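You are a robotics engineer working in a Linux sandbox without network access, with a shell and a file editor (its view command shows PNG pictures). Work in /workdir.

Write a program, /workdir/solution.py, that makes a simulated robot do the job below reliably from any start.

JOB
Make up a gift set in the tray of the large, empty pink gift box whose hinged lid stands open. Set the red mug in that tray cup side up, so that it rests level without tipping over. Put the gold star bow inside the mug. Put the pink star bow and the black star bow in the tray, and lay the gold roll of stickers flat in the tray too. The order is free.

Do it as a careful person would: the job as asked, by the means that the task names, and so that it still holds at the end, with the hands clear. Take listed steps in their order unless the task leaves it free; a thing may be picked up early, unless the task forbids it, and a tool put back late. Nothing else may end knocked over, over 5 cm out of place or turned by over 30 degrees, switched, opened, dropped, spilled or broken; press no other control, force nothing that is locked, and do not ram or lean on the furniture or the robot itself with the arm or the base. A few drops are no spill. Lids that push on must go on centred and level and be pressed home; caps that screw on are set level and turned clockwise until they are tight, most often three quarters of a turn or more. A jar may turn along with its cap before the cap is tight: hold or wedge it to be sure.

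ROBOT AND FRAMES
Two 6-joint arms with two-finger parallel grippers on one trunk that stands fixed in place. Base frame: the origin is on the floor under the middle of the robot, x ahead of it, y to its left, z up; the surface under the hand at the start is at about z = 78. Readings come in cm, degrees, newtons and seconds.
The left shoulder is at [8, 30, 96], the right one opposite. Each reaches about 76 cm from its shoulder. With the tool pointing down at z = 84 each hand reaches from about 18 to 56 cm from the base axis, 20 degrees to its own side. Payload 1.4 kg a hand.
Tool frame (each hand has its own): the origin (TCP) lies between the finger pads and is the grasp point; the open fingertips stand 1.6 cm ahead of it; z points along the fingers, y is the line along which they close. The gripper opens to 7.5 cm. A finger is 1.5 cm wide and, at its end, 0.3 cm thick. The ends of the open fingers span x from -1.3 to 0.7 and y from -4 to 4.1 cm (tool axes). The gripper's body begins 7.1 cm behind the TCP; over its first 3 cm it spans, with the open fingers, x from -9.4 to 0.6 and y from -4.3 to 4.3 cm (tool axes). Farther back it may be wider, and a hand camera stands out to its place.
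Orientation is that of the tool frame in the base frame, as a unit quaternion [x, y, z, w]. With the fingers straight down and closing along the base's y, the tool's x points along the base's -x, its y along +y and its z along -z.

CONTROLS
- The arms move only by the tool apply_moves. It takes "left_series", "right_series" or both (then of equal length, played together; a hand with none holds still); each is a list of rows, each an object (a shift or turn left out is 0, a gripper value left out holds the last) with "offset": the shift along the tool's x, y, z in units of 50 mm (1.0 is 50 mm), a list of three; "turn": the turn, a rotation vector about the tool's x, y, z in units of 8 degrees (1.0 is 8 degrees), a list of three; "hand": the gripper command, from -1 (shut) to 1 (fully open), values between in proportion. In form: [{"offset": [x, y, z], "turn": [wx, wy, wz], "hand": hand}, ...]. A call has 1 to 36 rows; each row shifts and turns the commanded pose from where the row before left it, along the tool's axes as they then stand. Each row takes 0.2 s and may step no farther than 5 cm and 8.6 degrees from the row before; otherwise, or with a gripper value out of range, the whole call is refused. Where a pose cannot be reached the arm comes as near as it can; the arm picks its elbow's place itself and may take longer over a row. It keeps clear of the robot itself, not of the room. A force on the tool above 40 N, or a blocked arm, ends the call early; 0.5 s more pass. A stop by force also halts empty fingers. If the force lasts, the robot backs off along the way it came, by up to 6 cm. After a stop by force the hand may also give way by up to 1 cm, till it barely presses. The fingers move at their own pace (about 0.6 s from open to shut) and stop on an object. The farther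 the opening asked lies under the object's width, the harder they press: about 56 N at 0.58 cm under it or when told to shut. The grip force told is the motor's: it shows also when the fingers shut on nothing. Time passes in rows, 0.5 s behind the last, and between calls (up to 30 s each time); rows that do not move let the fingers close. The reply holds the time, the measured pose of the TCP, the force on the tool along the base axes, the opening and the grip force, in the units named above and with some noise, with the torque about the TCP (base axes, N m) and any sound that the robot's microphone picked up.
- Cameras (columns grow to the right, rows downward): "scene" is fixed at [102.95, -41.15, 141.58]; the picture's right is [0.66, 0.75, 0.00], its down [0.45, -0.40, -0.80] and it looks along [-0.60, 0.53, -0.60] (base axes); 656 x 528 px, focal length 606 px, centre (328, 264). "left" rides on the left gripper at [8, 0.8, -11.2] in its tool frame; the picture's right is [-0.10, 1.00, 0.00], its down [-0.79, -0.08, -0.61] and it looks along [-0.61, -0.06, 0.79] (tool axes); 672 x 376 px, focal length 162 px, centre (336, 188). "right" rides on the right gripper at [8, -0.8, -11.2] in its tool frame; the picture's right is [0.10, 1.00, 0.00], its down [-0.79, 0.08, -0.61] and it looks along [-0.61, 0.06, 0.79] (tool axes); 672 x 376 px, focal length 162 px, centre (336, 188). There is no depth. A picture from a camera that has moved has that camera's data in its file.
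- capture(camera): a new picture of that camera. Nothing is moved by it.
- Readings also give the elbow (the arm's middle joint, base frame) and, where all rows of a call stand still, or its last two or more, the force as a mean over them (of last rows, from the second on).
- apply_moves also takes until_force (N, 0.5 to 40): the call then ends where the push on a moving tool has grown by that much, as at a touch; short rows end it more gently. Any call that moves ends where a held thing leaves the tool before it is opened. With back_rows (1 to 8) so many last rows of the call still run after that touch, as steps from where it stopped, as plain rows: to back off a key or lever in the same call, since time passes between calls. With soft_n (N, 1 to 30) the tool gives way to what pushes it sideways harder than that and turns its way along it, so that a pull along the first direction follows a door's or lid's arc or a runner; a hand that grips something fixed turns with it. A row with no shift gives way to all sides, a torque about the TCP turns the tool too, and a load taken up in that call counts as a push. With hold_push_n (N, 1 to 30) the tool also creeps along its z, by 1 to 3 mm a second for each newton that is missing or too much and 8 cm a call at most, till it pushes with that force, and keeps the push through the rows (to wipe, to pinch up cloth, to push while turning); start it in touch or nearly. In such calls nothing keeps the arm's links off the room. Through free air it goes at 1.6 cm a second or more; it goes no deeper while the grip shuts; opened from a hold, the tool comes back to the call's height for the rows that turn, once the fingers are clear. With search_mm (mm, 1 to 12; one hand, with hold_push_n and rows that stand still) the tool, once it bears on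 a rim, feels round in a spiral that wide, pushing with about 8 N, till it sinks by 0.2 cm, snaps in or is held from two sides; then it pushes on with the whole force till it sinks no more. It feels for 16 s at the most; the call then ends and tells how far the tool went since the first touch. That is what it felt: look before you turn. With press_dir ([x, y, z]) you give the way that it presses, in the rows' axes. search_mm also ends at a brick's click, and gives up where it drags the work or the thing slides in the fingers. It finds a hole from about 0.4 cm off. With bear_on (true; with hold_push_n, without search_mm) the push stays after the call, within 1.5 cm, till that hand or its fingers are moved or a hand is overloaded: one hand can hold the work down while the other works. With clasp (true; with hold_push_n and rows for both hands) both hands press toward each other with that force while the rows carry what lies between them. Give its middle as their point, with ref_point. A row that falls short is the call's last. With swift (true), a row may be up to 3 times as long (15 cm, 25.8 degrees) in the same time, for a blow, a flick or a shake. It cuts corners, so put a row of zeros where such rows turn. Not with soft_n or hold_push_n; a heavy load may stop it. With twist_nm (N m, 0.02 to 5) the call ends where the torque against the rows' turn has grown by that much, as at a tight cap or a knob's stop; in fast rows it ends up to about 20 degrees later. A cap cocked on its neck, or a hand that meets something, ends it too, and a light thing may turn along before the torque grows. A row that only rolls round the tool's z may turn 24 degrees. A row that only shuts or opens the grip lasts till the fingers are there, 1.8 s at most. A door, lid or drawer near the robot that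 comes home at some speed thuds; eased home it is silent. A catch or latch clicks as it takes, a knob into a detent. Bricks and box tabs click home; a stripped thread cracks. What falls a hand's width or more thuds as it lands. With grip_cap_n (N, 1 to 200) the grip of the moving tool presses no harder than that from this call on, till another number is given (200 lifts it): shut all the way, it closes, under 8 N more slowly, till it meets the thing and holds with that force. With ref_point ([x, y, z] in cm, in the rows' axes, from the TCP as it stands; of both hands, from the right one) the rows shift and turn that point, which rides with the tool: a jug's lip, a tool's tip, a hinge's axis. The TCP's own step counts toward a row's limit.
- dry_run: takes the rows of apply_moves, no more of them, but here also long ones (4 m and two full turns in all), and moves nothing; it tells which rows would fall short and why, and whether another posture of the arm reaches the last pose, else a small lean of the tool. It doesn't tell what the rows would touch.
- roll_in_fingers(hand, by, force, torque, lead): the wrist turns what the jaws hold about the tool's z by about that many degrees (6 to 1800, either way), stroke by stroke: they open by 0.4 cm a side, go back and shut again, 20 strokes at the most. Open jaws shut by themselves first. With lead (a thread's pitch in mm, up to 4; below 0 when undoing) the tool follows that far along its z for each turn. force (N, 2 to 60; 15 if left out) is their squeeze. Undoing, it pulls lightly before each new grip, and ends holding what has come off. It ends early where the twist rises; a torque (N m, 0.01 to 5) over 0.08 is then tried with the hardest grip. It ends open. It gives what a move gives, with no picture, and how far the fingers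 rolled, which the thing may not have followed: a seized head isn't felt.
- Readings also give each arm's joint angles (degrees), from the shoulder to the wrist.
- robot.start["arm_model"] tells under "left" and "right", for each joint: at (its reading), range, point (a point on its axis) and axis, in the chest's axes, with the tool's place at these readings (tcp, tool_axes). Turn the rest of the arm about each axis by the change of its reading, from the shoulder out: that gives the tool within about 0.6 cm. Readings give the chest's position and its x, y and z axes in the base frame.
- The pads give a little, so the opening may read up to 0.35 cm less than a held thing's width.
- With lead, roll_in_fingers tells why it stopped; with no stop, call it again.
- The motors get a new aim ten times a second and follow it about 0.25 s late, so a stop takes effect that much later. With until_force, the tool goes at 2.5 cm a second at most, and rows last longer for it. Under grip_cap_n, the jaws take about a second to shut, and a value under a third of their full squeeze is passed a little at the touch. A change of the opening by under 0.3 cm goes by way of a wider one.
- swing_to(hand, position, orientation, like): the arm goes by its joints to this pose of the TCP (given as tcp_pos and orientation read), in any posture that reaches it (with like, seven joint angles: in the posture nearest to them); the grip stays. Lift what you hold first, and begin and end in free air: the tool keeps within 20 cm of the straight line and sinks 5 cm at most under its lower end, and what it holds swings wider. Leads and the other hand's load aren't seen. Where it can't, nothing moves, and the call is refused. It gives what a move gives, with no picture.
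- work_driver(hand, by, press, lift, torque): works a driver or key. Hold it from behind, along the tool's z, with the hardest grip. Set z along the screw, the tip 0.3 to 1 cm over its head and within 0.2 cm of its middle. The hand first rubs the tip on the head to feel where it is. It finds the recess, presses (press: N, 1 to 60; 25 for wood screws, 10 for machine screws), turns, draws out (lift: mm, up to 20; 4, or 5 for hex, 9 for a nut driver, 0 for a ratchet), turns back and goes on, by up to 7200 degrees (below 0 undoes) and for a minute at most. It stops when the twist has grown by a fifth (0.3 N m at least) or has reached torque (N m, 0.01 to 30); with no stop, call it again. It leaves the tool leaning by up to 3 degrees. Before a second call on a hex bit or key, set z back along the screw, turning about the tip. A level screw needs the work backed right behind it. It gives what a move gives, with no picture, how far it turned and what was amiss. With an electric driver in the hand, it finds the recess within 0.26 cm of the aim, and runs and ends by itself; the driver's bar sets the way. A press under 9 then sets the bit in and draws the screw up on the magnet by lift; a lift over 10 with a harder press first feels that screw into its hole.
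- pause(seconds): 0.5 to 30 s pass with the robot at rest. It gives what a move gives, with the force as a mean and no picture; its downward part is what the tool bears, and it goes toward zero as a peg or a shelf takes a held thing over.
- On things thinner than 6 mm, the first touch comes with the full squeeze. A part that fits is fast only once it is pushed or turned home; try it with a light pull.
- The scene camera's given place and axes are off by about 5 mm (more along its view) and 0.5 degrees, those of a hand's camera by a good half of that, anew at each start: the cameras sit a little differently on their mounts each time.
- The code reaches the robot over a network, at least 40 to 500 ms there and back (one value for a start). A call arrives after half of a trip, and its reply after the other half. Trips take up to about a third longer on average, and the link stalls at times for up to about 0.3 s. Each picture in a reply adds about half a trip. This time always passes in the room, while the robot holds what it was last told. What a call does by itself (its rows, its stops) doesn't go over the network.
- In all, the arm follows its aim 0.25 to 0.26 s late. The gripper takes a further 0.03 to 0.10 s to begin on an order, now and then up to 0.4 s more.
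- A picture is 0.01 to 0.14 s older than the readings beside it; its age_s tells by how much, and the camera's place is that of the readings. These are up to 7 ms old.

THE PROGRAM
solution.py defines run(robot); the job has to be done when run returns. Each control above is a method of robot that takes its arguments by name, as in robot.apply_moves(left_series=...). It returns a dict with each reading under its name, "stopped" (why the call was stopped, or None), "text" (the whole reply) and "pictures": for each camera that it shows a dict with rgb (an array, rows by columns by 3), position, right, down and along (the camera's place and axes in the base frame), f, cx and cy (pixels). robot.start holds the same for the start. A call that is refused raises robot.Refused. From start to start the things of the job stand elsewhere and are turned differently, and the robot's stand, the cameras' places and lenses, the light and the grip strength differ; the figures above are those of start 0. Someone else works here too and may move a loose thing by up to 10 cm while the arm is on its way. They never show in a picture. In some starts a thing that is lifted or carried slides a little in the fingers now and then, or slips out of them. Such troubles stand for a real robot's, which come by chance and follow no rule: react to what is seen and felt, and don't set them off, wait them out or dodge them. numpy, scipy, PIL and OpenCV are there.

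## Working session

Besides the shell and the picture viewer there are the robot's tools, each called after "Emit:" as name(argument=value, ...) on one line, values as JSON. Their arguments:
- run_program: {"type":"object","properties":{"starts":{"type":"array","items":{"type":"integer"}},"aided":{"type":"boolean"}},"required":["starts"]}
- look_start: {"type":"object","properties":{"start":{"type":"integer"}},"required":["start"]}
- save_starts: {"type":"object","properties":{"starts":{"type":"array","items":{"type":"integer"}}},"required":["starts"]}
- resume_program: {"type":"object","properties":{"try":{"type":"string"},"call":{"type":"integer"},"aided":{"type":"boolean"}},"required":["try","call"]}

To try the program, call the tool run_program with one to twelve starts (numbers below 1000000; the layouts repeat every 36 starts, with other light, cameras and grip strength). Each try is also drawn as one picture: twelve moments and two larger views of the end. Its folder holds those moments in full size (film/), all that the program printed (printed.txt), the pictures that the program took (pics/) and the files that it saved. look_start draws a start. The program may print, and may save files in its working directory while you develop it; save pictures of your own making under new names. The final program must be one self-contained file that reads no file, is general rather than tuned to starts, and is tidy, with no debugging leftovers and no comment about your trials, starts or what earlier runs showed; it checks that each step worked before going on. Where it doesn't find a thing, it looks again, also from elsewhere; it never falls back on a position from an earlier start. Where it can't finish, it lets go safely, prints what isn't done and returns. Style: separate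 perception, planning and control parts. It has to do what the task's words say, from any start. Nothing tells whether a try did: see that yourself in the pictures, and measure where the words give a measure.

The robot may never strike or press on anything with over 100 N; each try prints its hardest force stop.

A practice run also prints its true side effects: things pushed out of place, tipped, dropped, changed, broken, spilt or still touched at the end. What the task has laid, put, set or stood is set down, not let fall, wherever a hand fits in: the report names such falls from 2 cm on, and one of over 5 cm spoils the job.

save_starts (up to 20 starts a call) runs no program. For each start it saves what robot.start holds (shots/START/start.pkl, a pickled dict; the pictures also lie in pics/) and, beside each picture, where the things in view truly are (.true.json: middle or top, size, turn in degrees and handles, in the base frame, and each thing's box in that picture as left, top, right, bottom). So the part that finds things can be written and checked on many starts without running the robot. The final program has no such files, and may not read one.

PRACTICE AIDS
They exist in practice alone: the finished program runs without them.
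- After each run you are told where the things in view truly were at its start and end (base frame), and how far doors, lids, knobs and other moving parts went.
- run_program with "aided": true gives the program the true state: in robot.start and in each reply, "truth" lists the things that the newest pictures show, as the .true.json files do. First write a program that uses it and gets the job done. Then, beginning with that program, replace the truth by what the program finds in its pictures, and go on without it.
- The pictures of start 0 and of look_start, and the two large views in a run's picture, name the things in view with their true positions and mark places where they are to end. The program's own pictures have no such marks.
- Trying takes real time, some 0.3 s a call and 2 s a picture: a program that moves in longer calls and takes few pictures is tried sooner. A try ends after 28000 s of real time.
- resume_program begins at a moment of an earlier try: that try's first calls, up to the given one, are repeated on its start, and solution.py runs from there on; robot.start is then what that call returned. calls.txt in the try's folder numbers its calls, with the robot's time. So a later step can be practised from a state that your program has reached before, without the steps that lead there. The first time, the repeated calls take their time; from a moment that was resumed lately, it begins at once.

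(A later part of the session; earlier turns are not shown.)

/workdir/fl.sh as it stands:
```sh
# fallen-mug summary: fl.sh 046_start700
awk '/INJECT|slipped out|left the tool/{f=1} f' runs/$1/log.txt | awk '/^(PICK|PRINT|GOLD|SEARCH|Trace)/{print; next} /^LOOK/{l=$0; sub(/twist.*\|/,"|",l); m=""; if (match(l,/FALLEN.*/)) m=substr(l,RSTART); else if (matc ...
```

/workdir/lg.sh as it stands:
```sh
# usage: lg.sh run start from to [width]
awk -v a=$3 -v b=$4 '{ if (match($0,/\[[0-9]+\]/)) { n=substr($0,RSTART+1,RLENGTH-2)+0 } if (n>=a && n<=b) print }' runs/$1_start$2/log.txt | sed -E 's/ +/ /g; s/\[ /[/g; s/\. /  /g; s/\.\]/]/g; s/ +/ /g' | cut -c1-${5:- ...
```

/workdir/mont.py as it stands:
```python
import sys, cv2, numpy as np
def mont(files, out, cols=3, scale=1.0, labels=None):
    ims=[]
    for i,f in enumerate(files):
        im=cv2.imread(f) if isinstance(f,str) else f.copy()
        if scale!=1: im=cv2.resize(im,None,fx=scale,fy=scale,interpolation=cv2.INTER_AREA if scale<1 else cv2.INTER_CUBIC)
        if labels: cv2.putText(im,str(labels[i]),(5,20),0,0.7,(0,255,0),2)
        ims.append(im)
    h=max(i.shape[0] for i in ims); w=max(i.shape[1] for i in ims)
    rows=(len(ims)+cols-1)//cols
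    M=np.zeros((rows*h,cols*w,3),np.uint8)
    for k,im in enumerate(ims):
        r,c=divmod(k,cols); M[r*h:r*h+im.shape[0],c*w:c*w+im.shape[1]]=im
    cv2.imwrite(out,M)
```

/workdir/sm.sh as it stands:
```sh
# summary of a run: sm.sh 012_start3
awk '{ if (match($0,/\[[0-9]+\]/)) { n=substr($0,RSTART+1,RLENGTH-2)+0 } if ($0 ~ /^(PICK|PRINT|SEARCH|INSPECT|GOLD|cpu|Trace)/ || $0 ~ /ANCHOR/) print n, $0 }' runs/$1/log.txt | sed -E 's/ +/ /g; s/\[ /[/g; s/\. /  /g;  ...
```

Emit:
run_program(starts=[790,701,712,733,744,765,776,807,818,839], aided=true)

```text
start 790: the program ran to its end; ended at 364 s after 209 calls; force stops 0; side effects: none; picture: runs/047_start790/film.png
truly, at the start (base frame, cm): mug middle [65.9, 8.3, 82.7], turned 75.0 degrees; pink large magnetic gift box tray top [67.0, -19.0, 78.2], turned -92.0 degrees; star bow middle [39.2, 26.3, 78.9], turned -105.0 degrees; star bow middle [29.1, 11.9, 78.9], turned -103.0 degrees; star bow middle [29.0, 20.8, 78.9], turned -172.0 degrees; seal sticker roll middle [34.3, -27.4, 79.5], turned -105.0 degrees; cord offcut middle [36.9, -37.0, 78.2]; black rag middle [37.4, -13.0, 78.2]; ribbon spool middle [58.0, 49.0, 79.4], turned -164.0 degrees; large magnetic gift box middle [67.0, -19.0, 81.5], turned -92.0 degrees; sliding gift box middle [56.0, 65.0, 80.2], turned -180.0 degrees; gold magnetic gift box ribbon tab middle [75.8, 15.0, 79.3], turned to 0.0 degrees (shut -150.0, open 150.0); pink sliding gift box ribbon tab middle [78.4, 39.0, 80.3], turned to -0.0 degrees (shut -150.0, open 150.0); gold magnetic gift box lid middle [80.8, 15.0, 82.9], turned to -0.0 degrees (shut 0.0, open 125.0); pink magnetic gift box ribbon tab middle [68.3, 63.0, 79.6], turned to 0.0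 degrees (shut -150.0, open 150.0)
truly, at the end (base frame, cm): mug middle [62.8, -9.1, 83.0], turned 39.0 degrees; star bow middle [70.1, -24.4, 79.2], turned -139.0 degrees; star bow middle [63.1, -28.0, 79.2], turned 124.0 degrees; seal sticker roll middle [61.3, -18.7, 79.8], turned -117.0 degrees; cord offcut middle [36.9, -37.0, 78.2]
truly, parts that move: gold magnetic gift box ribbon tab turns from -150 (shut) to 150 (open) degrees: 0 at the start, 0 to 0 on the way, 0 at the end; pink sliding gift box ribbon tab turns from -150 (shut) to 150 (open) degrees: -0 at the start, -0 to -0 on the way, -0 at the end; gold magnetic gift box lid turns from 0 (shut) to 125 (open) degrees: -0 at the start, -0 to -0 on the way, -0 at the end; pink magnetic gift box ribbon tab turns from -150 (shut) to 150 (open) degrees: 0 at the start, 0 to 0 on the way, 0 at the end; pink large magnetic gift box lid turns from 0 (shut) to 125 (open) degrees: 125 at the start, 125 to 125 on the way, 125 at the end; pink sliding gift box drawer slides from 0 (shut) to 100 (open) mm: -0 at the start, -0 to -0 on the way, -0 at the end; pink large magnetic gift box ribbon tab turns from -150 (shut) to 150 (open) degrees: -124.6 at the start, -124.8 to -124.6 on the way, -124.8 at the end; pink magnetic gift box lid turns from 0 (shut) to 125 (open) degrees: -0 at the start, -0 to -0 on the way, -0 at the end
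Setback: injected drop
The gift set is made up.

start 701: the program ran to its end; ended at 391 s after 244 calls; force stops 0; side effects: none; picture: runs/047_start701/film.png
truly, at the start (base frame, cm): mug middle [70.3, 26.0, 82.7], turned 47.0 degrees; pink large magnetic gift box tray top [77.0, -14.0, 78.2], turned -92.0 degrees; star bow middle [54.6, 25.4, 78.9], turned 136.0 degrees; star bow middle [51.1, 5.6, 78.9], turned 65.0 degrees; star bow middle [43.6, 16.7, 78.9], turned -7.0 degrees; seal sticker roll middle [47.8, -24.5, 79.5], turned 38.0 degrees; cord offcut middle [46.9, -32.0, 78.2]; black rag middle [47.4, -8.0, 78.2]; ribbon spool middle [68.0, 54.0, 79.4], turned -164.0 degrees; large magnetic gift box middle [77.0, -14.0, 81.5], turned -92.0 degrees
truly, at the end (base frame, cm): mug middle [71.2, -3.3, 83.0], turned 3.0 degrees; pink large magnetic gift box tray top [77.0, -14.0, 78.2], turned -92.0 degrees; star bow middle [69.5, -2.6, 79.9], turned 87.0 degrees; star bow middle [73.5, -25.8, 79.2], turned 9.0 degrees; star bow middle [73.8, -18.7, 79.2], turned -69.0 degrees; seal sticker roll middle [71.4, -10.9, 79.8], turned 46.0 degrees; cord offcut middle [46.9, -32.0, 78.2]; ribbon spool middle [68.0, 54.0, 79.4], turned -164.0 degrees; sliding gift box middle [66.0, 70.0, 80.2], turned -180.0 degrees
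truly, parts that move: gold magnetic gift box lid turns from 0 (shut) to 125 (open) degrees: -0 at the start, -0 to -0 on the way, -0 at the end; pink sliding gift box ribbon tab turns from -150 (shut) to 150 (open) degrees: -0 at the start, -0 to -0 on the way, -0 at the end; pink sliding gift box drawer slides from 0 (shut) to 100 (open) mm: -0 at the start, -0 to -0 on the way, -0 at the end; pink large magnetic gift box lid turns from 0 (shut) to 125 (open) degrees: 125 at the start, 125 to 125 on the way, 125 at the end; pink large magnetic gift box ribbon tab turns from -150 (shut) to 150 (open) degrees: -124.6 at the start, -124.7 to -124.6 on the way, -124.7 at the end; gold magnetic gift box ribbon tab turns from -150 (shut) to 150 (open) degrees: 0 at the start, 0 to 0 on the way, 0 at the end
Setback: injected drop
The gift set is made up.

start 712: the program ran to its end; ended at 354 s after 193 calls; force stops 0; side effects: mug tipped; picture: runs/047_start712/film.png
truly, at the start (base frame, cm): mug middle [60.6, 35.5, 82.7], turned 3.0 degrees; pink large magnetic gift box tray top [72.0, 1.0, 78.2], turned -92.0 degrees; star bow middle [42.1, 48.9, 78.9], turned 89.0 degrees; star bow middle [41.8, 20.8, 78.9], turned 77.0 degrees; star bow middle [34.1, 37.4, 78.9], turned -122.0 degrees; seal sticker roll middle [48.0, -7.6, 79.5], turned 96.0 degrees; cord offcut middle [41.9, -17.0, 78.2]; black rag middle [42.4, 7.0, 78.2]; ribbon spool middle [63.0, 69.0, 79.4], turned -164.0 degrees; sliding gift box middle [61.0, 85.0, 80.2], turned -180.0 degrees
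truly, at the end (base frame, cm): mug middle [70.3, 44.2, 81.1], turned -55.0 degrees; pink large magnetic gift box tray top [72.0, 1.0, 78.2], turned -92.0 degrees; star bow middle [65.8, -9.5, 79.2], turned 42.0 degrees; star bow middle [67.8, 11.8, 79.2], turned -132.0 degrees; seal sticker roll middle [69.4, -3.3, 79.8], turned 51.0 degrees; ribbon spool middle [63.0, 69.0, 79.4], turned -164.0 degrees; cord offcut middle [41.9, -17.0, 78.2]
truly, parts that move: gold magnetic gift box ribbon tab turns from -150 (shut) to 150 (open) degrees: 0 at the start, 0 to 0 on the way, 0 at the end; pink sliding gift box ribbon tab turns from -150 (shut) to 150 (open) degrees: -0 at the start, -0 to -0 on the way, -0 at the end; gold magnetic gift box lid turns from 0 (shut) to 125 (open) degrees: -0 at the start, -0 to -0 on the way, -0 at the end; pink sliding gift box drawer slides from 0 (shut) to 100 (open) mm: -0 at the start, -0 to -0 on the way, -0 at the end; pink large magnetic gift box lid turns from 0 (shut) to 125 (open) degrees: 125 at the start, 125 to 125 on the way, 125 at the end; pink large magnetic gift box ribbon tab turns from -150 (shut) to 150 (open) degrees: -124.6 at the start, -124.6 to -124.6 on the way, -124.6 at the end
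Setback: injected drop
Not done: red mug

start 733: the program ran to its end; ended at 335 s after 209 calls; force stops 0; side effects: none; picture: runs/047_start733/film.png
truly, at the start (base frame, cm): mug middle [67.9, 24.7, 82.7], turned -39.0 degrees; pink large magnetic gift box tray top [72.0, -9.0, 78.2], turned -92.0 degrees; star bow middle [42.4, 39.0, 78.9], turned 179.0 degrees; star bow middle [47.7, 21.9, 78.9], turned -19.0 degrees; star bow middle [27.8, 13.5, 78.9], turned 113.0 degrees; seal sticker roll middle [42.2, -20.9, 79.5], turned 147.0 degrees; cord offcut middle [41.9, -27.0, 78.2]; black rag middle [42.4, -3.0, 78.2]; ribbon spool middle [63.0, 59.0, 79.4], turned -164.0 degrees; large magnetic gift box middle [72.0, -9.0, 81.5], turned -92.0 degrees; gold magnetic gift box ribbon tab middle [80.8, 25.0, 79.3], turned to 0.0 degrees (shut -150.0, open 150.0)
truly, at the end (base frame, cm): mug middle [68.0, 0.8, 83.0], turned -33.0 degrees; pink large magnetic gift box tray top [72.0, -9.0, 78.2], turned -92.0 degrees; star bow middle [66.6, 1.4, 79.9], turned -179.0 degrees; star bow middle [69.9, -6.8, 79.2], turned -48.0 degrees; star bow middle [66.0, -12.9, 79.2], turned 66.0 degrees; seal sticker roll middle [69.3, -19.2, 79.8], turned 126.0 degrees; ribbon spool middle [63.0, 59.0, 79.4], turned -164.0 degrees; cord offcut middle [41.9, -27.0, 78.2]; sliding gift box middle [61.0, 75.0, 80.2], turned -180.0 degrees
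truly, parts that move: gold magnetic gift box ribbon tab turns from -150 (shut) to 150 (open) degrees: 0 at the start, 0 to 0 on the way, 0 at the end; pink sliding gift box ribbon tab turns from -150 (shut) to 150 (open) degrees: -0 at the start, -0 to -0 on the way, -0 at the end; gold magnetic gift box lid turns from 0 (shut) to 125 (open) degrees: -0 at the start, -0 to -0 on the way, -0 at the end; pink sliding gift box drawer slides from 0 (shut) to 100 (open) mm: -0 at the start, -0 to -0 on the way, -0 at the end; pink large magnetic gift box lid turns from 0 (shut) to 125 (open) degrees: 125 at the start, 125 to 125 on the way, 125 at the end; pink large magnetic gift box ribbon tab turns from -150 (shut) to 150 (open) degrees: -124.6 at the start, -124.9 to -124.6 on the way, -124.9 at the end
Setback: injected drop
The gift set is made up.

start 744: the program ran to its end; ended at 349 s after 206 calls; force stops 0; side effects: none; picture: runs/047_start744/film.png
truly, at the start (base frame, cm): mug middle [56.2, 31.0, 82.7], turned 99.0 degrees; pink large magnetic gift box tray top [72.0, -9.0, 78.2], turned -92.0 degrees; star bow middle [50.2, 43.7, 78.9], turned -98.0 degrees; star bow middle [42.3, 23.2, 78.9], turned -14.0 degrees; star bow middle [34.5, 16.1, 78.9], turned 15.0 degrees; seal sticker roll middle [54.1, -20.0, 79.5], turned 6.0 degrees; cord offcut middle [41.9, -27.0, 78.2]; black rag middle [42.4, -3.0, 78.2]; sliding gift box middle [61.0, 75.0, 80.2], turned -180.0 degrees; large magnetic gift box middle [72.0, -9.0, 81.5], turned -92.0 degrees
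truly, at the end (base frame, cm): mug middle [67.6, 2.1, 83.0], turned 10.0 degrees; pink large magnetic gift box tray top [72.0, -9.0, 78.2], turned -92.0 degrees; star bow middle [66.4, 1.9, 79.9], turned 143.0 degrees; star bow middle [69.7, -6.9, 79.2], turned -67.0 degrees; star bow middle [64.7, -14.0, 79.2], turned -27.0 degrees; seal sticker roll middle [69.2, -18.9, 79.8], turned -16.0 degrees; cord offcut middle [41.9, -27.0, 78.2]
truly, parts that move: pink sliding gift box ribbon tab turns from -150 (shut) to 150 (open) degrees: -0 at the start, -0 to -0 on the way, -0 at the end; gold magnetic gift box ribbon tab turns from -150 (shut) to 150 (open) degrees: 0 at the start, 0 to 0 on the way, 0 at the end; gold magnetic gift box lid turns from 0 (shut) to 125 (open) degrees: -0 at the start, -0 to -0 on the way, -0 at the end; pink magnetic gift box lid turns from 0 (shut) to 125 (open) degrees: -0 at the start, -0 to -0 on the way, -0 at the end; pink sliding gift box drawer slides from 0 (shut) to 100 (open) mm: -0 at the start, -0 to -0 on the way, -0 at the end; pink magnetic gift box ribbon tab turns from -150 (shut) to 150 (open) degrees: 0 at the start, 0 to 0 on the way, 0 at the end; pink large magnetic gift box lid turns from 0 (shut) to 125 (open) degrees: 125 at the start, 125 to 125 on the way, 125 at the end; pink large magnetic gift box ribbon tab turns from -150 (shut) to 150 (open) degrees: -124.6 at the start, -124.6 to -124.6 on the way, -124.6 at the end
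Setback: injected drop
The gift set is made up.

start 765: the program ran to its end; ended at 1123 s after 569 calls; force stops 0; side effects: none; picture: runs/047_start765/film.png
truly, at the start (base frame, cm): mug middle [68.2, 11.4, 82.7], turned -12.0 degrees; pink large magnetic gift box tray top [77.0, -24.0, 78.2], turned -92.0 degrees; star bow middle [48.2, 26.7, 78.9], turned -3.0 degrees; star bow middle [47.2, 1.4, 78.9], turned 101.0 degrees; star bow middle [35.8, 20.6, 78.9], turned 178.0 degrees; seal sticker roll middle [49.4, -32.3, 79.5], turned -128.0 degrees; cord offcut middle [46.9, -42.0, 78.2]; black rag middle [47.4, -18.0, 78.2]; ribbon spool middle [68.0, 44.0, 79.4], turned -164.0 degrees; large magnetic gift box middle [77.0, -24.0, 81.5], turned -92.0 degrees; sliding gift box middle [66.0, 60.0, 80.2], turned -180.0 degrees
truly, at the end (base frame, cm): mug middle [70.7, -13.9, 83.0], turned -13.0 degrees; pink large magnetic gift box tray top [77.0, -24.0, 78.2], turned -92.0 degrees; star bow middle [56.6, 32.6, 78.9], turned -85.0 degrees; star bow middle [74.5, -20.2, 79.2], turned 72.0 degrees; star bow middle [72.2, -27.5, 79.2], turned 119.0 degrees; seal sticker roll middle [72.9, -35.2, 79.8], turned -170.0 degrees; cord offcut middle [46.9, -42.0, 78.2]; sliding gift box middle [66.0, 60.0, 80.2], turned -180.0 degrees; ribbon spool middle [68.0, 44.0, 79.4], turned -164.0 degrees
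truly, parts that move: gold magnetic gift box ribbon tab turns from -150 (shut) to 150 (open) degrees: 0 at the start, 0 to 0 on the way, 0 at the end; pink magnetic gift box ribbon tab turns from -150 (shut) to 150 (open) degrees: 0 at the start, 0 to 0 on the way, 0 at the end; pink sliding gift box ribbon tab turns from -150 (shut) to 150 (open) degrees: -0 at the start, -0 to -0 on the way, -0 at the end; gold magnetic gift box lid turns from 0 (shut) to 125 (open) degrees: -0 at the start, -0 to -0 on the way, -0 at the end; pink sliding gift box drawer slides from 0 (shut) to 100 (open) mm: -0 at the start, -0 to -0 on the way, -0 at the end; pink large magnetic gift box lid turns from 0 (shut) to 125 (open) degrees: 125 at the start, 125 to 125 on the way, 125 at the end; pink magnetic gift box lid turns from 0 (shut) to 125 (open) degrees: -0 at the start, -0 to -0 on the way, -0 at the end; pink large magnetic gift box ribbon tab turns from -150 (shut) to 150 (open) degrees: -124.6 at the start, -124.7 to -124.6 on the way, -124.7 at the end
Setback: injected drop
Setback: the red mug is not where it was
Not done: gold star bow

start 776: the program ran to its end; ended at 374 s after 192 calls; force stops 0; side effects: mug tipped; picture: runs/047_start776/film.png
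truly, at the start (base frame, cm): mug middle [64.0, -16.0, 82.7], turned 118.0 degrees; pink large magnetic gift box tray top [72.0, -49.0, 78.2], turned -92.0 degrees; star bow middle [55.1, -0.2, 78.9], turned 69.0 degrees; star bow middle [49.7, -20.9, 78.9], turned -115.0 degrees; star bow middle [33.8, -24.0, 78.9], turned 75.0 degrees; seal sticker roll middle [39.0, -56.3, 79.5], turned -86.0 degrees; black rag middle [42.4, -43.0, 78.2]; sliding gift box middle [61.0, 35.0, 80.2], turned -180.0 degrees; ribbon spool middle [63.0, 19.0, 79.4], turned -164.0 degrees; smoothing block middle [61.0, 52.0, 79.1], turned -100.0 degrees; pink magnetic gift box ribbon tab middle [73.3, 33.0, 79.6], turned to 0.0 degrees (shut -150.0, open 150.0); large magnetic gift box middle [72.0, -49.0, 81.5], turned -92.0 degrees; cord offcut middle [41.9, -67.0, 78.2]; pink magnetic gift box lid middle [79.6, 33.0, 83.9], turned to -0.0 degrees (shut 0.0, open 125.0); magnetic gift box middle [81.0, 33.0, 81.0], turned -90.0 degrees; gold magnetic gift box ribbon tab middle [80.8, -15.0, 79.3], turned to 0.0 degrees (shut -150.0, open 150.0)
truly, at the end (base frame, cm): mug middle [71.8, -10.8, 81.1], turned 119.0 degrees; pink large magnetic gift box tray top [72.0, -49.0, 78.2], turned -92.0 degrees; star bow middle [70.8, -13.2, 81.0], turned -64.0 degrees; star bow middle [70.8, -42.5, 79.2], turned -120.0 degrees; star bow middle [64.9, -37.9, 79.2], turned 75.0 degrees; seal sticker roll middle [68.0, -49.8, 79.8], turned -25.0 degrees; cord offcut middle [41.9, -67.0, 78.2]; black rag middle [42.4, -43.0, 78.2]; smoothing block middle [61.0, 52.0, 79.1], turned -100.0 degrees; sliding gift box middle [61.0, 35.0, 80.2], turned -180.0 degrees; large magnetic gift box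 middle [72.0, -49.0, 81.5], turned -92.0 degrees
truly, parts that move: pink magnetic gift box ribbon tab turns from -150 (shut) to 150 (open) degrees: 0 at the start, 0 to 0 on the way, 0 at the end; pink magnetic gift box lid turns from 0 (shut) to 125 (open) degrees: -0 at the start, -0 to -0 on the way, -0 at the end; gold magnetic gift box ribbon tab turns from -150 (shut) to 150 (open) degrees: 0 at the start, 0 to 0 on the way, 0 at the end; pink sliding gift box ribbon tab turns from -150 (shut) to 150 (open) degrees: -0 at the start, -0 to -0 on the way, -0 at the end; gold magnetic gift box lid turns from 0 (shut) to 125 (open) degrees: -0 at the start, -0 to -0 on the way, -0 at the end; pink sliding gift box drawer slides from 0 (shut) to 100 (open) mm: -0 at the start, -0 to -0 on the way, -0 at the end; pink large magnetic gift box lid turns from 0 (shut) to 125 (open) degrees: 125 at the start, 125 to 125 on the way, 125 at the end; pink large magnetic gift box ribbon tab turns from -150 (shut) to 150 (open) degrees: -124.6 at the start, -124.6 to -124.6 on the way, -124.6 at the end
Setback: injected drop
Not done: red mug

start 807: the program ran to its end; ended at 617 s after 316 calls; force stops 1, the hardest at 40 N; side effects: none; picture: runs/047_start807/film.png
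truly, at the start (base frame, cm): mug middle [73.2, -15.2, 82.7], turned 154.0 degrees; pink large magnetic gift box tray top [77.0, -44.0, 78.2], turned -92.0 degrees; star bow middle [51.9, 4.3, 78.9], turned -41.0 degrees; star bow middle [55.9, -16.9, 78.9], turned 94.0 degrees; star bow middle [36.9, -23.7, 78.9], turned 21.0 degrees; seal sticker roll middle [47.6, -52.0, 79.5], turned -65.0 degrees; black rag middle [47.4, -38.0, 78.2]; sliding gift box middle [66.0, 40.0, 80.2], turned -180.0 degrees; ribbon spool middle [68.0, 24.0, 79.4], turned -164.0 degrees; cord offcut middle [46.9, -62.0, 78.2]; smoothing block middle [66.0, 57.0, 79.1], turned -100.0 degrees; pink magnetic gift box ribbon tab middle [78.3, 38.0, 79.6], turned to 0.0 degrees (shut -150.0, open 150.0); large magnetic gift box middle [77.0, -44.0, 81.5], turned -92.0 degrees
truly, at the end (base frame, cm): mug middle [71.0, -53.5, 83.0], turned 128.0 degrees; pink large magnetic gift box tray top [77.0, -44.1, 78.2], turned -92.0 degrees; star bow middle [71.0, -37.5, 79.2], turned 71.0 degrees; star bow middle [74.5, -31.8, 79.2], turned 8.0 degrees; seal sticker roll middle [72.9, -44.9, 79.8], turned -5.0 degrees; cord offcut middle [46.9, -62.0, 78.2]; black rag middle [47.4, -38.0, 78.2]; smoothing block middle [66.0, 57.0, 79.1], turned -100.0 degrees; sliding gift box middle [66.0, 40.0, 80.2], turned -180.0 degrees
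truly, parts that move: pink magnetic gift box ribbon tab turns from -150 (shut) to 150 (open) degrees: 0 at the start, 0 to 0 on the way, 0 at the end; pink magnetic gift box lid turns from 0 (shut) to 125 (open) degrees: -0 at the start, -0 to -0 on the way, -0 at the end; pink sliding gift box ribbon tab turns from -150 (shut) to 150 (open) degrees: -0 at the start, -0 to -0 on the way, -0 at the end; gold magnetic gift box ribbon tab turns from -150 (shut) to 150 (open) degrees: 0 at the start, 0 to 0 on the way, 0 at the end; gold magnetic gift box lid turns from 0 (shut) to 125 (open) degrees: -0 at the start, -0 to -0 on the way, -0 at the end; pink sliding gift box drawer slides from 0 (shut) to 100 (open) mm: -0 at the start, -0 to -0 on the way, -0 at the end; pink large magnetic gift box lid turns from 0 (shut) to 125 (open) degrees: 125 at the start, 125 to 125 on the way, 125 at the end; pink large magnetic gift box ribbon tab turns from -150 (shut) to 150 (open) degrees: -124.6 at the start, -124.7 to -124.6 on the way, -124.7 at the end
Setback: the right arm was stopped: stopped in row 1 (right hand): the force on the tool passed its limit at 40 N (the readings are from after the stop); the commanded pose is now the measured one
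Setback: injected drop
The gift set is made up.

start 818: the program ran to its end; ended at 401 s after 217 calls; force stops 0; side effects: mug tipped; mug was dropped, not set down; picture: runs/047_start818/film.png
truly, at the start (base frame, cm): mug middle [70.1, 29.9, 82.7], turned 13.0 degrees; pink large magnetic gift box tray top [72.0, -9.0, 78.2], turned -92.0 degrees; star bow middle [58.4, 31.6, 78.9], turned -25.0 degrees; star bow middle [35.6, 13.3, 78.9], turned 148.0 degrees; star bow middle [45.9, 32.4, 78.9], turned -9.0 degrees; seal sticker roll middle [46.9, -19.6, 79.5], turned 88.0 degrees; cord offcut middle [41.9, -27.0, 78.2]; black rag middle [42.4, -3.0, 78.2]; ribbon spool middle [63.0, 59.0, 79.4], turned -164.0 degrees; large magnetic gift box middle [72.0, -9.0, 81.5], turned -92.0 degrees; gold magnetic gift box ribbon tab middle [80.8, 25.0, 79.3], turned to 0.0 degrees (shut -150.0, open 150.0)
truly, at the end (base frame, cm): mug middle [75.7, 20.3, 81.1], turned 68.0 degrees; pink large magnetic gift box tray top [72.0, -9.0, 78.2], turned -92.0 degrees; star bow middle [75.2, 18.9, 81.0], turned 63.0 degrees; star bow middle [69.1, -19.8, 79.2], turned 82.0 degrees; star bow middle [64.5, -13.9, 79.2], turned -102.0 degrees; seal sticker roll middle [68.1, -7.6, 79.8], turned 114.0 degrees; cord offcut middle [41.9, -27.0, 78.2]; ribbon spool middle [63.0, 59.0, 79.4], turned -164.0 degrees; sliding gift box middle [61.0, 75.0, 80.2], turned -180.0 degrees
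truly, parts that move: gold magnetic gift box ribbon tab turns from -150 (shut) to 150 (open) degrees: 0 at the start, 0 to 0.4 on the way, 0.4 at the end; gold magnetic gift box lid turns from 0 (shut) to 125 (open) degrees: -0 at the start, -0 to -0 on the way, -0 at the end; pink sliding gift box ribbon tab turns from -150 (shut) to 150 (open) degrees: -0 at the start, -0 to -0 on the way, -0 at the end; pink sliding gift box drawer slides from 0 (shut) to 100 (open) mm: -0 at the start, -0 to -0 on the way, -0 at the end; pink large magnetic gift box lid turns from 0 (shut) to 125 (open) degrees: 125 at the start, 125 to 125 on the way, 125 at the end; pink large magnetic gift box ribbon tab turns from -150 (shut) to 150 (open) degrees: -124.6 at the start, -124.6 to -124.6 on the way, -124.6 at the end; pink magnetic gift box ribbon tab turns from -150 (shut) to 150 (open) degrees: 0 at the start, 0 to 0 on the way, 0 at the end
Setback: injected drop
Not done: red mug

start 839: the program ran to its end; ended at 375 s after 211 calls; force stops 0; side effects: none; picture: runs/047_start839/film.png
truly, at the start (base frame, cm): mug middle [62.8, 17.2, 82.7], turned -45.0 degrees; pink large magnetic gift box tray top [67.0, -14.0, 78.2], turned -92.0 degrees; star bow middle [47.4, 21.8, 78.9], turned 42.0 degrees; star bow middle [27.5, 19.8, 78.9], turned -134.0 degrees; star bow middle [38.5, 20.0, 78.9], turned 78.0 degrees; seal sticker roll middle [40.3, -26.4, 79.5], turned -82.0 degrees; cord offcut middle [36.9, -32.0, 78.2]; black rag middle [37.4, -8.0, 78.2]; ribbon spool middle [58.0, 54.0, 79.4], turned -164.0 degrees; large magnetic gift box middle [67.0, -14.0, 81.5], turned -92.0 degrees; gold magnetic gift box ribbon tab middle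 [75.8, 20.0, 79.3], turned to 0.0 degrees (shut -150.0, open 150.0); gold magnetic gift box lid middle [80.8, 20.0, 82.9], turned to -0.0 degrees (shut 0.0, open 125.0); sliding gift box middle [56.0, 70.0, 80.2], turned -180.0 degrees; magnetic gift box middle [82.0, 20.0, 80.5], turned -90.0 degrees
truly, at the end (base frame, cm): mug middle [62.8, -4.6, 83.0], turned -40.0 degrees; pink large magnetic gift box tray top [66.9, -14.5, 78.2], turned -91.0 degrees; star bow middle [61.3, -3.4, 79.9], turned 38.0 degrees; star bow middle [61.5, -23.2, 79.2], turned 165.0 degrees; star bow middle [62.4, -13.5, 79.2], turned 40.0 degrees; seal sticker roll middle [73.3, -21.6, 79.8], turned -101.0 degrees; cord offcut middle [36.9, -32.0, 78.2]; ribbon spool middle [58.0, 54.0, 79.4], turned -164.0 degrees
truly, parts that move: gold magnetic gift box ribbon tab turns from -150 (shut) to 150 (open) degrees: 0 at the start, 0 to 0 on the way, 0 at the end; gold magnetic gift box lid turns from 0 (shut) to 125 (open) degrees: -0 at the start, -0 to -0 on the way, -0 at the end; pink magnetic gift box ribbon tab turns from -150 (shut) to 150 (open) degrees: 0 at the start, 0 to 0 on the way, 0 at the end; pink sliding gift box ribbon tab turns from -150 (shut) to 150 (open) degrees: -0 at the start, -0 to -0 on the way, -0 at the end; pink sliding gift box drawer slides from 0 (shut) to 100 (open) mm: -0 at the start, -0 to -0 on the way, -0 at the end; pink large magnetic gift box lid turns from 0 (shut) to 125 (open) degrees: 125 at the start, 125 to 125 on the way, 125 at the end; pink large magnetic gift box ribbon tab turns from -150 (shut) to 150 (open) degrees: -124.6 at the start, -125.1 to -124.6 on the way, -125.1 at the end; pink magnetic gift box lid turns from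 0 (shut) to 125 (open) degrees: -0 at the start, -0 to -0 on the way, -0 at the end
Setback: injected drop
The gift set is made up.
```

```bash
cd /workdir && for s in 712 776 818; do echo == $s; ./fl.sh 047_start$s 14; done; echo == 765; ./fl.sh 047_start765 50; echo; ./sm.sh 047_start807 | uniq -f1
```

```text
== 712
PRINT INJECT [59.59 38.64 92.17]
PRINT Setback: injected drop
 [157] scene None FALLEN [71.5 46.2 81.9] 33 [-70 -65 -60] | mug[71.3 46 81.1]tilt89 yaw-55.0
 [160] left False FALLEN [72 45.3 81.5] 32 [-70 -65 -60] | mug[71.3 46 81.1]tilt89 yaw-55.0
PICK righting left pinch 80 tilt -15 rim 1 twist -90.0 draw 0.0 cost inf tool [-115 -72 -146]
PICK righting right pinch 80 tilt -15 rim 1 twist -90.0 draw 0.0 cost inf tool [-115 -72 -146]
SEARCH [] set()
 [163] scene None FALLEN [70.8 45.7 81.9] -145 [75 80 85] | mug[71.3 46 81.1]tilt89 yaw-55.0
 [166] left False FALLEN [72 45.3 81.5] 33 [-70 -65 -60] | mug[71.3 46 81.1]tilt89 yaw-55.0
PICK righting left pinch 80 tilt -15 rim 1 twist -90.0 draw 0.0 cost inf tool [-114 -72 -146]
PICK righting right pinch 80 tilt -15 rim 1 twist -90.0 draw 0.0 cost inf tool [-114 -72 -146]
SEARCH [] set()
 [169] scene None FALLEN [70.8 45.7 81.9] -144 [75 80 85] | mug[71.3 46 81.1]tilt89 yaw-55.0
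 [172] left False FALLEN [72.1 45.3 81.6] 33 [-70 -65 -60] | mug[71.3 46 81.1]tilt89 yaw-55.0
== 776
PRINT INJECT [63.46 -24.29 91.43]
PRINT Setback: injected drop
 [145] scene None FALLEN [73 -12.1 81.9] 29 [60 65 70 75 80] | mug[72.8 -12.7 81.1]tilt89 yaw119.0
 [148] right False FALLEN [73.2 -12.2 81.8] 34 [60 65 70 75] | mug[72.8 -12.7 81.1]tilt89 yaw119.0
PICK righting left pinch 80 tilt -15 rim 1 twist -90.0 draw 0.0 cost inf tool [-113 -72 -146]
PICK righting right pinch 80 tilt -15 rim 1 twist -90.0 draw 0.0 cost inf tool [-113 -72 -146]
SEARCH [] set()
 [152] scene None FALLEN [73.2 -12.2 81.8] 34 [60 65 70 75] | mug[72.8 -12.7 81.1]tilt89 yaw119.0
 [156] right False FALLEN [73.2 -12.2 81.8] 34 [60 65 70] | mug[72.8 -12.7 81.1]tilt89 yaw119.0
PICK righting left pinch 80 tilt -15 rim 1 twist -90.0 draw 0.0 cost inf tool [-113 -72 -146]
PICK righting right pinch 80 tilt -15 rim 1 twist -90.0 draw 0.0 cost inf tool [-113 -72 -146]
SEARCH [] set()
 [160] scene None FALLEN [73.2 -12.2 81.8] 34 [60 65 70 75] | mug[72.8 -12.7 81.1]tilt89 yaw119.0
 [164] right False FALLEN [73.2 -12.2 81.8] 34 [60 65 70] | mug[72.8 -12.7 81.1]tilt89 yaw119.0
== 818
PRINT INJECT [62.04 18.89 91.95]
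PRINT Setback: injected drop
 [181] scene None FALLEN [76.2 17.6 81.9] -21 [0 5 10 15 20 25 30 35 40 45 50 55 60 65 70 -175 -170 -165 -160 -155 -150 -145 -140 -135 -130 
 [184] left True FALLEN [75.7 18.2 81.9] -21 [0 5 10 15 20 25 30 35 40 45 50 55 60 65 70 -175 -170 -165 -160 -155 -150 -35 -20 -15 -10 -5] |
PICK righting left pinch 80 tilt -15 rim 1 twist -90.0 draw 0.0 cost inf tool [-168 -72 -146]
PICK righting right pinch 80 tilt -15 rim 1 twist -90.0 draw 0.0 cost inf tool [-168 -72 -146]
SEARCH [] set()
 [187] scene None FALLEN [75.7 18.2 81.9] -21 [0 5 10 15 20 25 30 35 40 45 50 55 60 65 70 -175 -170 -165 -160 -155 -150 -5] | mug[75.4 17.9 
 [190] left True FALLEN [75.6 18.1 81.9] -21 [0 5 10 15 20 25 30 35 40 45 50 55 60 65 70 -175 -170 -165 -160 -155 -150 -5] | mug[75.4 17.9 8
PICK righting left pinch 80 tilt -15 rim 1 twist -90.0 draw 0.0 cost inf tool [-169 -72 -146]
PICK righting right pinch 80 tilt -15 rim 1 twist -90.0 draw 0.0 cost inf tool [-169 -72 -146]
SEARCH [] set()
 [193] scene None FALLEN [75.6 18.1 81.9] -21 [0 5 10 15 20 25 30 35 40 45 50 55 60 65 70 -175 -170 -165 -160 -155 -150 -5] | mug[75.4 17.9 
 [196] left True FALLEN [75.7 18 81.4] -25 [0 5 10 15 20 25 30 35 40 45 50 55 60 65 70 -175 -170 -165 -160 -155 -150 -5] | mug[75.4 17.9 81.
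== 765
PRINT INJECT [62.23 10.98 93.33]
PRINT Setback: injected drop
 [167] scene None | mug[65.3 27.8 81.1]tilt89 yaw8.0
SEARCH ['red mug'] set()
 [170] scene None red mu[65.1 32.5] | mug[65.3 27.8 81.1]tilt89 yaw8.0
PICK red mug left [-38 30 0] rim -1 -> table [57 15 78] cost 5.1
 [174] left True FALLEN [65.9 27.9 81.3] 97 [0 5 10 15 125 130 135 140 145 150 155 160 165 170 -85 -80 -75 -70 -65 -60 -55 -50 -45 -40 -35 -
PRINT Setback: the red mug is not where it was
 [175] scene None FALLEN [65.9 27.9 81.3] 97 [-70 -65 -60 -55] | mug[65.3 27.8 81.1]tilt89 yaw8.0
 [178] left True FALLEN [65.2 28.1 81.5] 98 [-70 -65 -60] | mug[65.3 27.8 81.1]tilt89 yaw8.0
PICK righting left pinch 190 tilt 50 rim -1 twist 0.0 draw 0.0 cost 0.0 tool [58 -6 -82]
PICK righting right pinch 80 tilt -15 rim 1 twist -90.0 draw 0.0 cost inf tool [-49 -72 -146]
 [183] left False FALLEN [62.9 29.6 81.6] 99 [-70 -65 -60] | mug[65.3 27.8 81.1]tilt89 yaw8.0
 [186] left False FALLEN [62.8 29.8 81.6] 103 [-70 -65 -60] | mug[65.3 27.8 81.1]tilt89 yaw8.0
 [200] left True red mu[66.9 20.1] | mug[66.5 19.9 82.7]
 [201] scene None red mu[66.9 20.1] | mug[66.5 19.9 82.7]
PICK red mug left [-29 35 0] rim -1 -> table [39 9 78] cost 7.9
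 [205] left True red mu[67.1 19.7] | mug[66.5 19.9 82.7]
 [208] left True red mu[67.1 19.7] | mug[66.5 19.9 82.7]
 [219] left True | mug[65.6 20 92.2]tilt2 yaw44.0
 [222] left True | mug[38.8 10.6 88.6]tilt1 yaw40.0
 [232] left True red mu[38.4 10.3] | mug[38.4 11 82.7]
 [233] scene None red mu[38.4 10.3] | mug[38.4 11 82.7]
PICK red mug right [51 55 -0] rim -1 -> tray [71.69 -11.8 78.3 ] cost 3.0
 [239] right True red mu[38.1 11.3] | mug[38.4 11 82.7]
 [242] right True red mu[38.3 11.3] | mug[38.4 11 82.7]
 [252] right True | mug[37.7 10.1 88.6]tilt2 yaw46.0
 [256] right True | mug[70.5 -11.8 90.8]tilt6 yaw-12.0
 [269] right True red mu[69.8 -11.7] | mug[69.2 -12.2 83 ]
 [270] scene None red mu[69.8 -11.7] | mug[69.2 -12.2 83 ]
GOLD False 3.9
 [274] right True red mu[69.8 -11.7] | mug[69.2 -12.2 83 ]
 [279] scene None red mu[69.8 -11.7] | mug[69.2 -12.2 83 ]
GOLD False 4.2
 [283] right False red mu[69.8 -11.7] | mug[69.2 -12.2 83 ]
SEARCH ['gold star bow'] {'red mug'}
 [287] scene None red mu[69.8 -11.7] | mug[69.2 -12.2 83 ]
 [292] scene None red mu[69.8 -11.7] | mug[69.2 -12.2 83 ]
GOLD False 4.2
 [298] right False red mu[69.8 -11.7] | mug[69.2 -12.2 83 ]
 [304] left False red mu[69.8 -11.7] | mug[69.2 -12.2 83 ]
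 [307] left True red mu[69.8 -11.7] | mug[69.2 -12.2 83 ]
 [310] left True red mu[69.8 -11.7] | mug[69.2 -12.2 83 ]
 [313] left True red mu[69.8 -11.7] | mug[69.2 -12.2 83 ]
 [316] left True red mu[69.8 -11.7] | mug[69.2 -12.2 83 ]
 [319] left True red mu[69.8 -11.7] | mug[69.2 -12.2 83 ]
 [324] right True red mu[69.8 -11.7] | mug[69.2 -12.2 83 ]
 [327] right True red mu[69.8 -11.7] | mug[69.2 -12.2 83 ]
 [330] right True red mu[69.8 -11.7] | mug[69.2 -12.2 83 ]
 [333] right True red mu[69.8 -11.7] | mug[69.2 -12.2 83 ]

0 SEARCH ['red mug'] set()
47 PICK gold star bow right [38 45 0] rim 0 -> red mug [73.29 -15.98 88 ] cost 1.9
86 GOLD True 3.9
88 PICK gold roll of stickers right [-71 40 0] rim 0 -> tray [72.18 -45.82 79.3 ] cost 3.4
122 PICK pink star bow right [15 30 0] rim 0 -> tray [70.27 -37.9 78.3 ] cost 4.3
155 PICK black star bow right [-11 40 0] rim 0 -> tray [73.41 -32.29 79.3 ] cost 5.5
169 PRINT Setback: the right arm was stopped: stopped in row 1 (right hand): the force on the tool passed its limit at 40 N (the r
171 PICK black star bow right [30 35 0] rim 0 -> tray [73.41 -32.29 79.3 ] cost 5.5
201 PICK red mug right [12 60 0] rim -1 -> tray [69.6 -55.07 78.3 ] cost 5.0
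222 PRINT INJECT [71.78 -20.57 94.11]
225 PRINT Setback: injected drop
227 SEARCH ['red mug'] set()
275 PICK red mug right [-14 65 0] rim -1 -> tray [71.1 -55.12 78.3 ] cost 6.1
310 INSPECT [] set()
311 GOLD True 4.7
316 PRINT The gift set is made up.
316 cpu 82.433672223
```

```bash
cd /workdir && ./lg.sh 047 807 154 172 230; echo; grep -A1 -E "LOOK \[(287|307|310|313)\]" runs/047_start765/log.txt | cut -c1-260; cat ov.py | head -40
```

```text
LOOK [154] right True twist [2 0.9 -1.5] shift [-1.24 -0.48 -0.63] | black [35.9 -25.2] red mu[74.3 -15.9] gold r[72.4 -45.6] pink s[70.7 -38 ] h2
 truth mug[73.8 -16.5 82.7] star[74.4 -16.6 79.6] star[69.9 -38 79.2] star[35.8 -24.3 78.9] seal[71.9 -45.3 79.8]
LOOK [155] scene None | black [35.9 -25.2] red mu[74.3 -15.9] gold r[72.4 -45.6] pink s[70.7 -38 ] h2
 truth mug[73.8 -16.5 82.7] star[74.4 -16.6 79.6] star[69.9 -38 79.2] star[35.8 -24.3 78.9] seal[71.9 -45.3 79.8]
PICK black star bow right [-11 40 0] rim 0 -> tray [73.41 -32.29 79.3 ] cost 5.5
 [156] t302.4 r rows 1 at [66.56 -37.55 93.89] [-7 40 0] lag [-0.23 0.08 0.02] [0 -3 6 -3.2 -0 -0.2] F [4 -1 1] w 7.51 g 0.0 
 [157] t310.9 r rows 36 at [52.1 -31.61 92.68] [-8 39 -0] lag [16.81 -6.48 1.18] [-16.6 33.5 -37.6 1.8 12.1 15.7] F [6 -0 1] w 7.51 g 0.1 
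 [158] t313.7 r rows 9 at [35.51 -24.97 91.55] [-11 40 1] lag [0.22 0.16 0.05] [-0 0.4 -0.4 -0.2 0.4 -0.1] F [4 0 1] w 7.51 g 0.0 
LOOK [160] right True twist [1.8 0.6 -1.6] shift [-0.95 -0.66 -0.37] | black [36.4 -24 ] red mu[74.3 -15.9] gold r[72.4 -45.6] pink s[70.7 -38 ] h2
 truth mug[73.8 -16.5 82.7] star[74.4 -16.6 79.6] star[69.9 -38 79.2] star[35.8 -24.3 78.9] seal[71.9 -45.3 79.8]
 [161] t317.1 r rows 1 at [35.57 -23.92 91.45] [-11 40 0] lag [-0.18 -0.04 -0.05] [0 -0.5 0.6 -0.3 0.1 0.1] F [-2 -2 -1] w 7.51 g 0.0 
 [162] t318.9 r rows 4 at [35.86 -23.78 82.59] [-11 40 0] lag [0.11 0.1 0.44] [0.1 -0.9 -0.3 0.7 0.1 0.1] F [1 -1 2] w 7.51 g 0.1 
LOOK [163] right True twist [2 0.9 -1.4] shift [-0.91 -1.04 -0.23] | black [36.5 -24.5] red mu[74.3 -15.9] gold r[72.4 -45.6] pink s[70.7 -38 ] h2
 truth mug[73.8 -16.5 82.7] star[74.4 -16.6 79.6] star[69.9 -38 79.2] star[35.8 -24.3 78.9]<tool [2.5 -0.2 2.8]> seal[71.9 -45.3 79.8]
 [164] t321.2 r rows 1 at [35.66 -24.42 82.15] [-11 39 -0] lag [-0.1 0.08 0.12] [0.1 -0.5 0.1 0.3 0.2 0.1] F [-2 -1 1] w 7.51 g 0.1 
 [165] t322.3 r rows 1 at [35.77 -24.39 82.18] [-11 39 -0] lag [-0.24 0.08 0.05] [0.2 -0.5 0.3 0.4 0.3 0.1] F [-3 0 2] w 7.51 g 0.1 
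 [166] t323.5 r rows 1 at [35.89 -24.51 82.21] [-11 39 -0] lag [-0.28 -0.03 0.01] [0 -0.5 0.4 0.3 0.1 0 ] F [-1 0 -0] w 7.51 g 0.0 
 settled 3 err [0.04 0.12 0.06] rot 0.6
 [167] t324.7 r rows 1 at [36.33 -24.31 81.57] [-11 40 0] lag [0.16 0.09 0.36] [-0 -0.7 -0.2 0.3 0.2 0.1] F [-1 0 3] w 7.51 g 0.1 
 [168] t325.9 r rows 1 at [35.98 -24.43 80.44] [-11 40 -0] lag [0.06 0.02 0.26] [-0 -0.6 -0.1 0.4 0.1 0.1] F [-1 0 1] w 7.51 g 0.0 
 [169] t327.2 r rows 1 at [36.1 -24.35 79.85] [-11 40 0] lag [0.18 0.1 0.64] [0 -1.4 -0.4 1.3 0 -0 ] F [-1 0 0] w 7.5 g 0.0 stopped in row 1 (right hand): the force on the tool passed its limit at 40 N (the readings are from after
PRINT Setback: the right arm was stopped: stopped in row 1 (right hand): the force on the tool passed its limit at 40 N (the readings are from after the stop); the commanded pose is now the measured one
RECOVER [] set()
 [170] t329.4 r rows 6 at [36.09 -24.48 93.68] [-11 39 -0] lag [-0.01 -0.13 -0.32] [-0.3 0.5 0.1 -0.1 0.2 0.2] F [-0 -0 -2] w 7.51 g 0.0 
LOOK [171] scene None | black [36.5 -24.5] red mu[74.3 -15.9] gold r[72.4 -45.6] pink s[70.7 -38 ] h2
 truth mug[73.8 -16.5 82.7] star[74.4 -16.6 79.6] star[69.9 -38 79.2] star[35.8 -24.3 78.9] seal[71.9 -45.3 79.8]
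PICK black star bow right [30 35 0] rim 0 -> tray [73.41 -32.29 79.3 ] cost 5.5
 [172] t333.5 r rows 1 at [36.1 -24.43 93.71] [-11 39 -0] lag [0 -0.08 -0.29] [-0.2 0.6 -0 0 0.2 0.1] F [0 1 -1] w 7.51 g 0.1 

LOOK [287] scene None | gold r[ 73.5 -34.4] pink s[ 73.9 -18.6] black [ 73.1 -26.3] red mu[ 69.8 -11.7] h3
     truth mug[ 69.2 -12.2  83. ] star[57.4 34.  78.9]tilt180 yaw-85.0 star[ 74.7 -19.   79.2] star[ 72.4 -26.3  79.2] seal[ 73.  -34.   79.8]
--
LOOK [307] left True twist [5.3 0.6 4.1] shift [ 0.97  3.3  -1.32] | gold r[ 73.5 -34.4] pink s[ 73.9 -18.6] black [ 73.1 -26.3] red mu[ 69.8 -11.7] h3
     truth mug[ 69.2 -12.2  83. ] star[57.4 34.  78.9]tilt180 yaw-85.0 star[ 74.7 -19.   79.2] star[ 72.4 -26.3  79.2] seal[ 73.  -34.   79.8]
--
LOOK [310] left True twist [ 5.8 -1.4  2.3] shift [ 1.61  2.08 -0.37] | gold r[ 73.5 -34.4] pink s[ 73.9 -18.6] black [ 73.1 -26.3] red mu[ 69.8 -11.7] h3
     truth mug[ 69.2 -12.2  83. ] star[57.4 34.  78.9]tilt180 yaw-85.0 star[ 74.7 -19.   79.2] star[ 72.4 -26.3  79.2] seal[ 73.  -34.   79.8]
--
LOOK [313] left True twist [ 6.5 -1.7  3.2] shift [ 1.29  2.26 -0.73] | gold r[ 73.5 -34.4] pink s[ 73.9 -18.6] black [ 73.1 -26.3] red mu[ 69.8 -11.7] h3
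     truth mug[ 69.2 -12.2  83. ] star[57.4 34.  78.9]tilt180 yaw-85.0 star[ 74.7 -19.   79.2] star[ 72.4 -26.3  79.2] seal[ 73.  -34.   79.8]
# ov.py run n[,n...] : hand picture with the believed things drawn in
from replay import *
import cv2
from mont import mont
run=sys.argv[1]; fs=[]
for n in map(int,sys.argv[2].split(',')):
    d,e,(W,A,g)=at(run,n); side=e[1]; pic=picture(d,n,side); k=2
    v=S.View(pic)
    if side!='scene': v.eye=A[side].pose@A[side].calibration.mount
    im=cv2.resize(pic['rgb'],None,fx=k,fy=k,interpolation=cv2.INTER_CUBIC)
    def dots(P,c):
        px,ok=v.project(P)
        for p in px[ok]: cv2.circle(im,tuple(np.rint((p+.5)*k-.5).astype(int).tolist()),1,c,-1)
    T=dict(W.things)
    if g and side!='scene' and W.held: T[W.held]=A[side].pose@g
    for name,p in T.items():
        K=S.KINDS[name]
        for z in (0,K.height): dots(p.outward(S.at_height(K.radius*S.RIM[::2],z)),(0,255,0))
    if W.box is not None: dots(W.box.outward(S.BOX_EDGES[::2]),(0,128,255))
    if len(sys.argv)>3:
        x0,y0,x1,y1=map(int,sys.argv[3].split(',')); im=im[y0*k:y1*k,x0*k:x1*k]
    Image.fromarray(im).save(f'v/o{n}.png'); fs.append(f'v/o{n}.png')
mont(fs,'v/a.png',2,1.0 if len(sys.argv)>3 else 0.6)
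```

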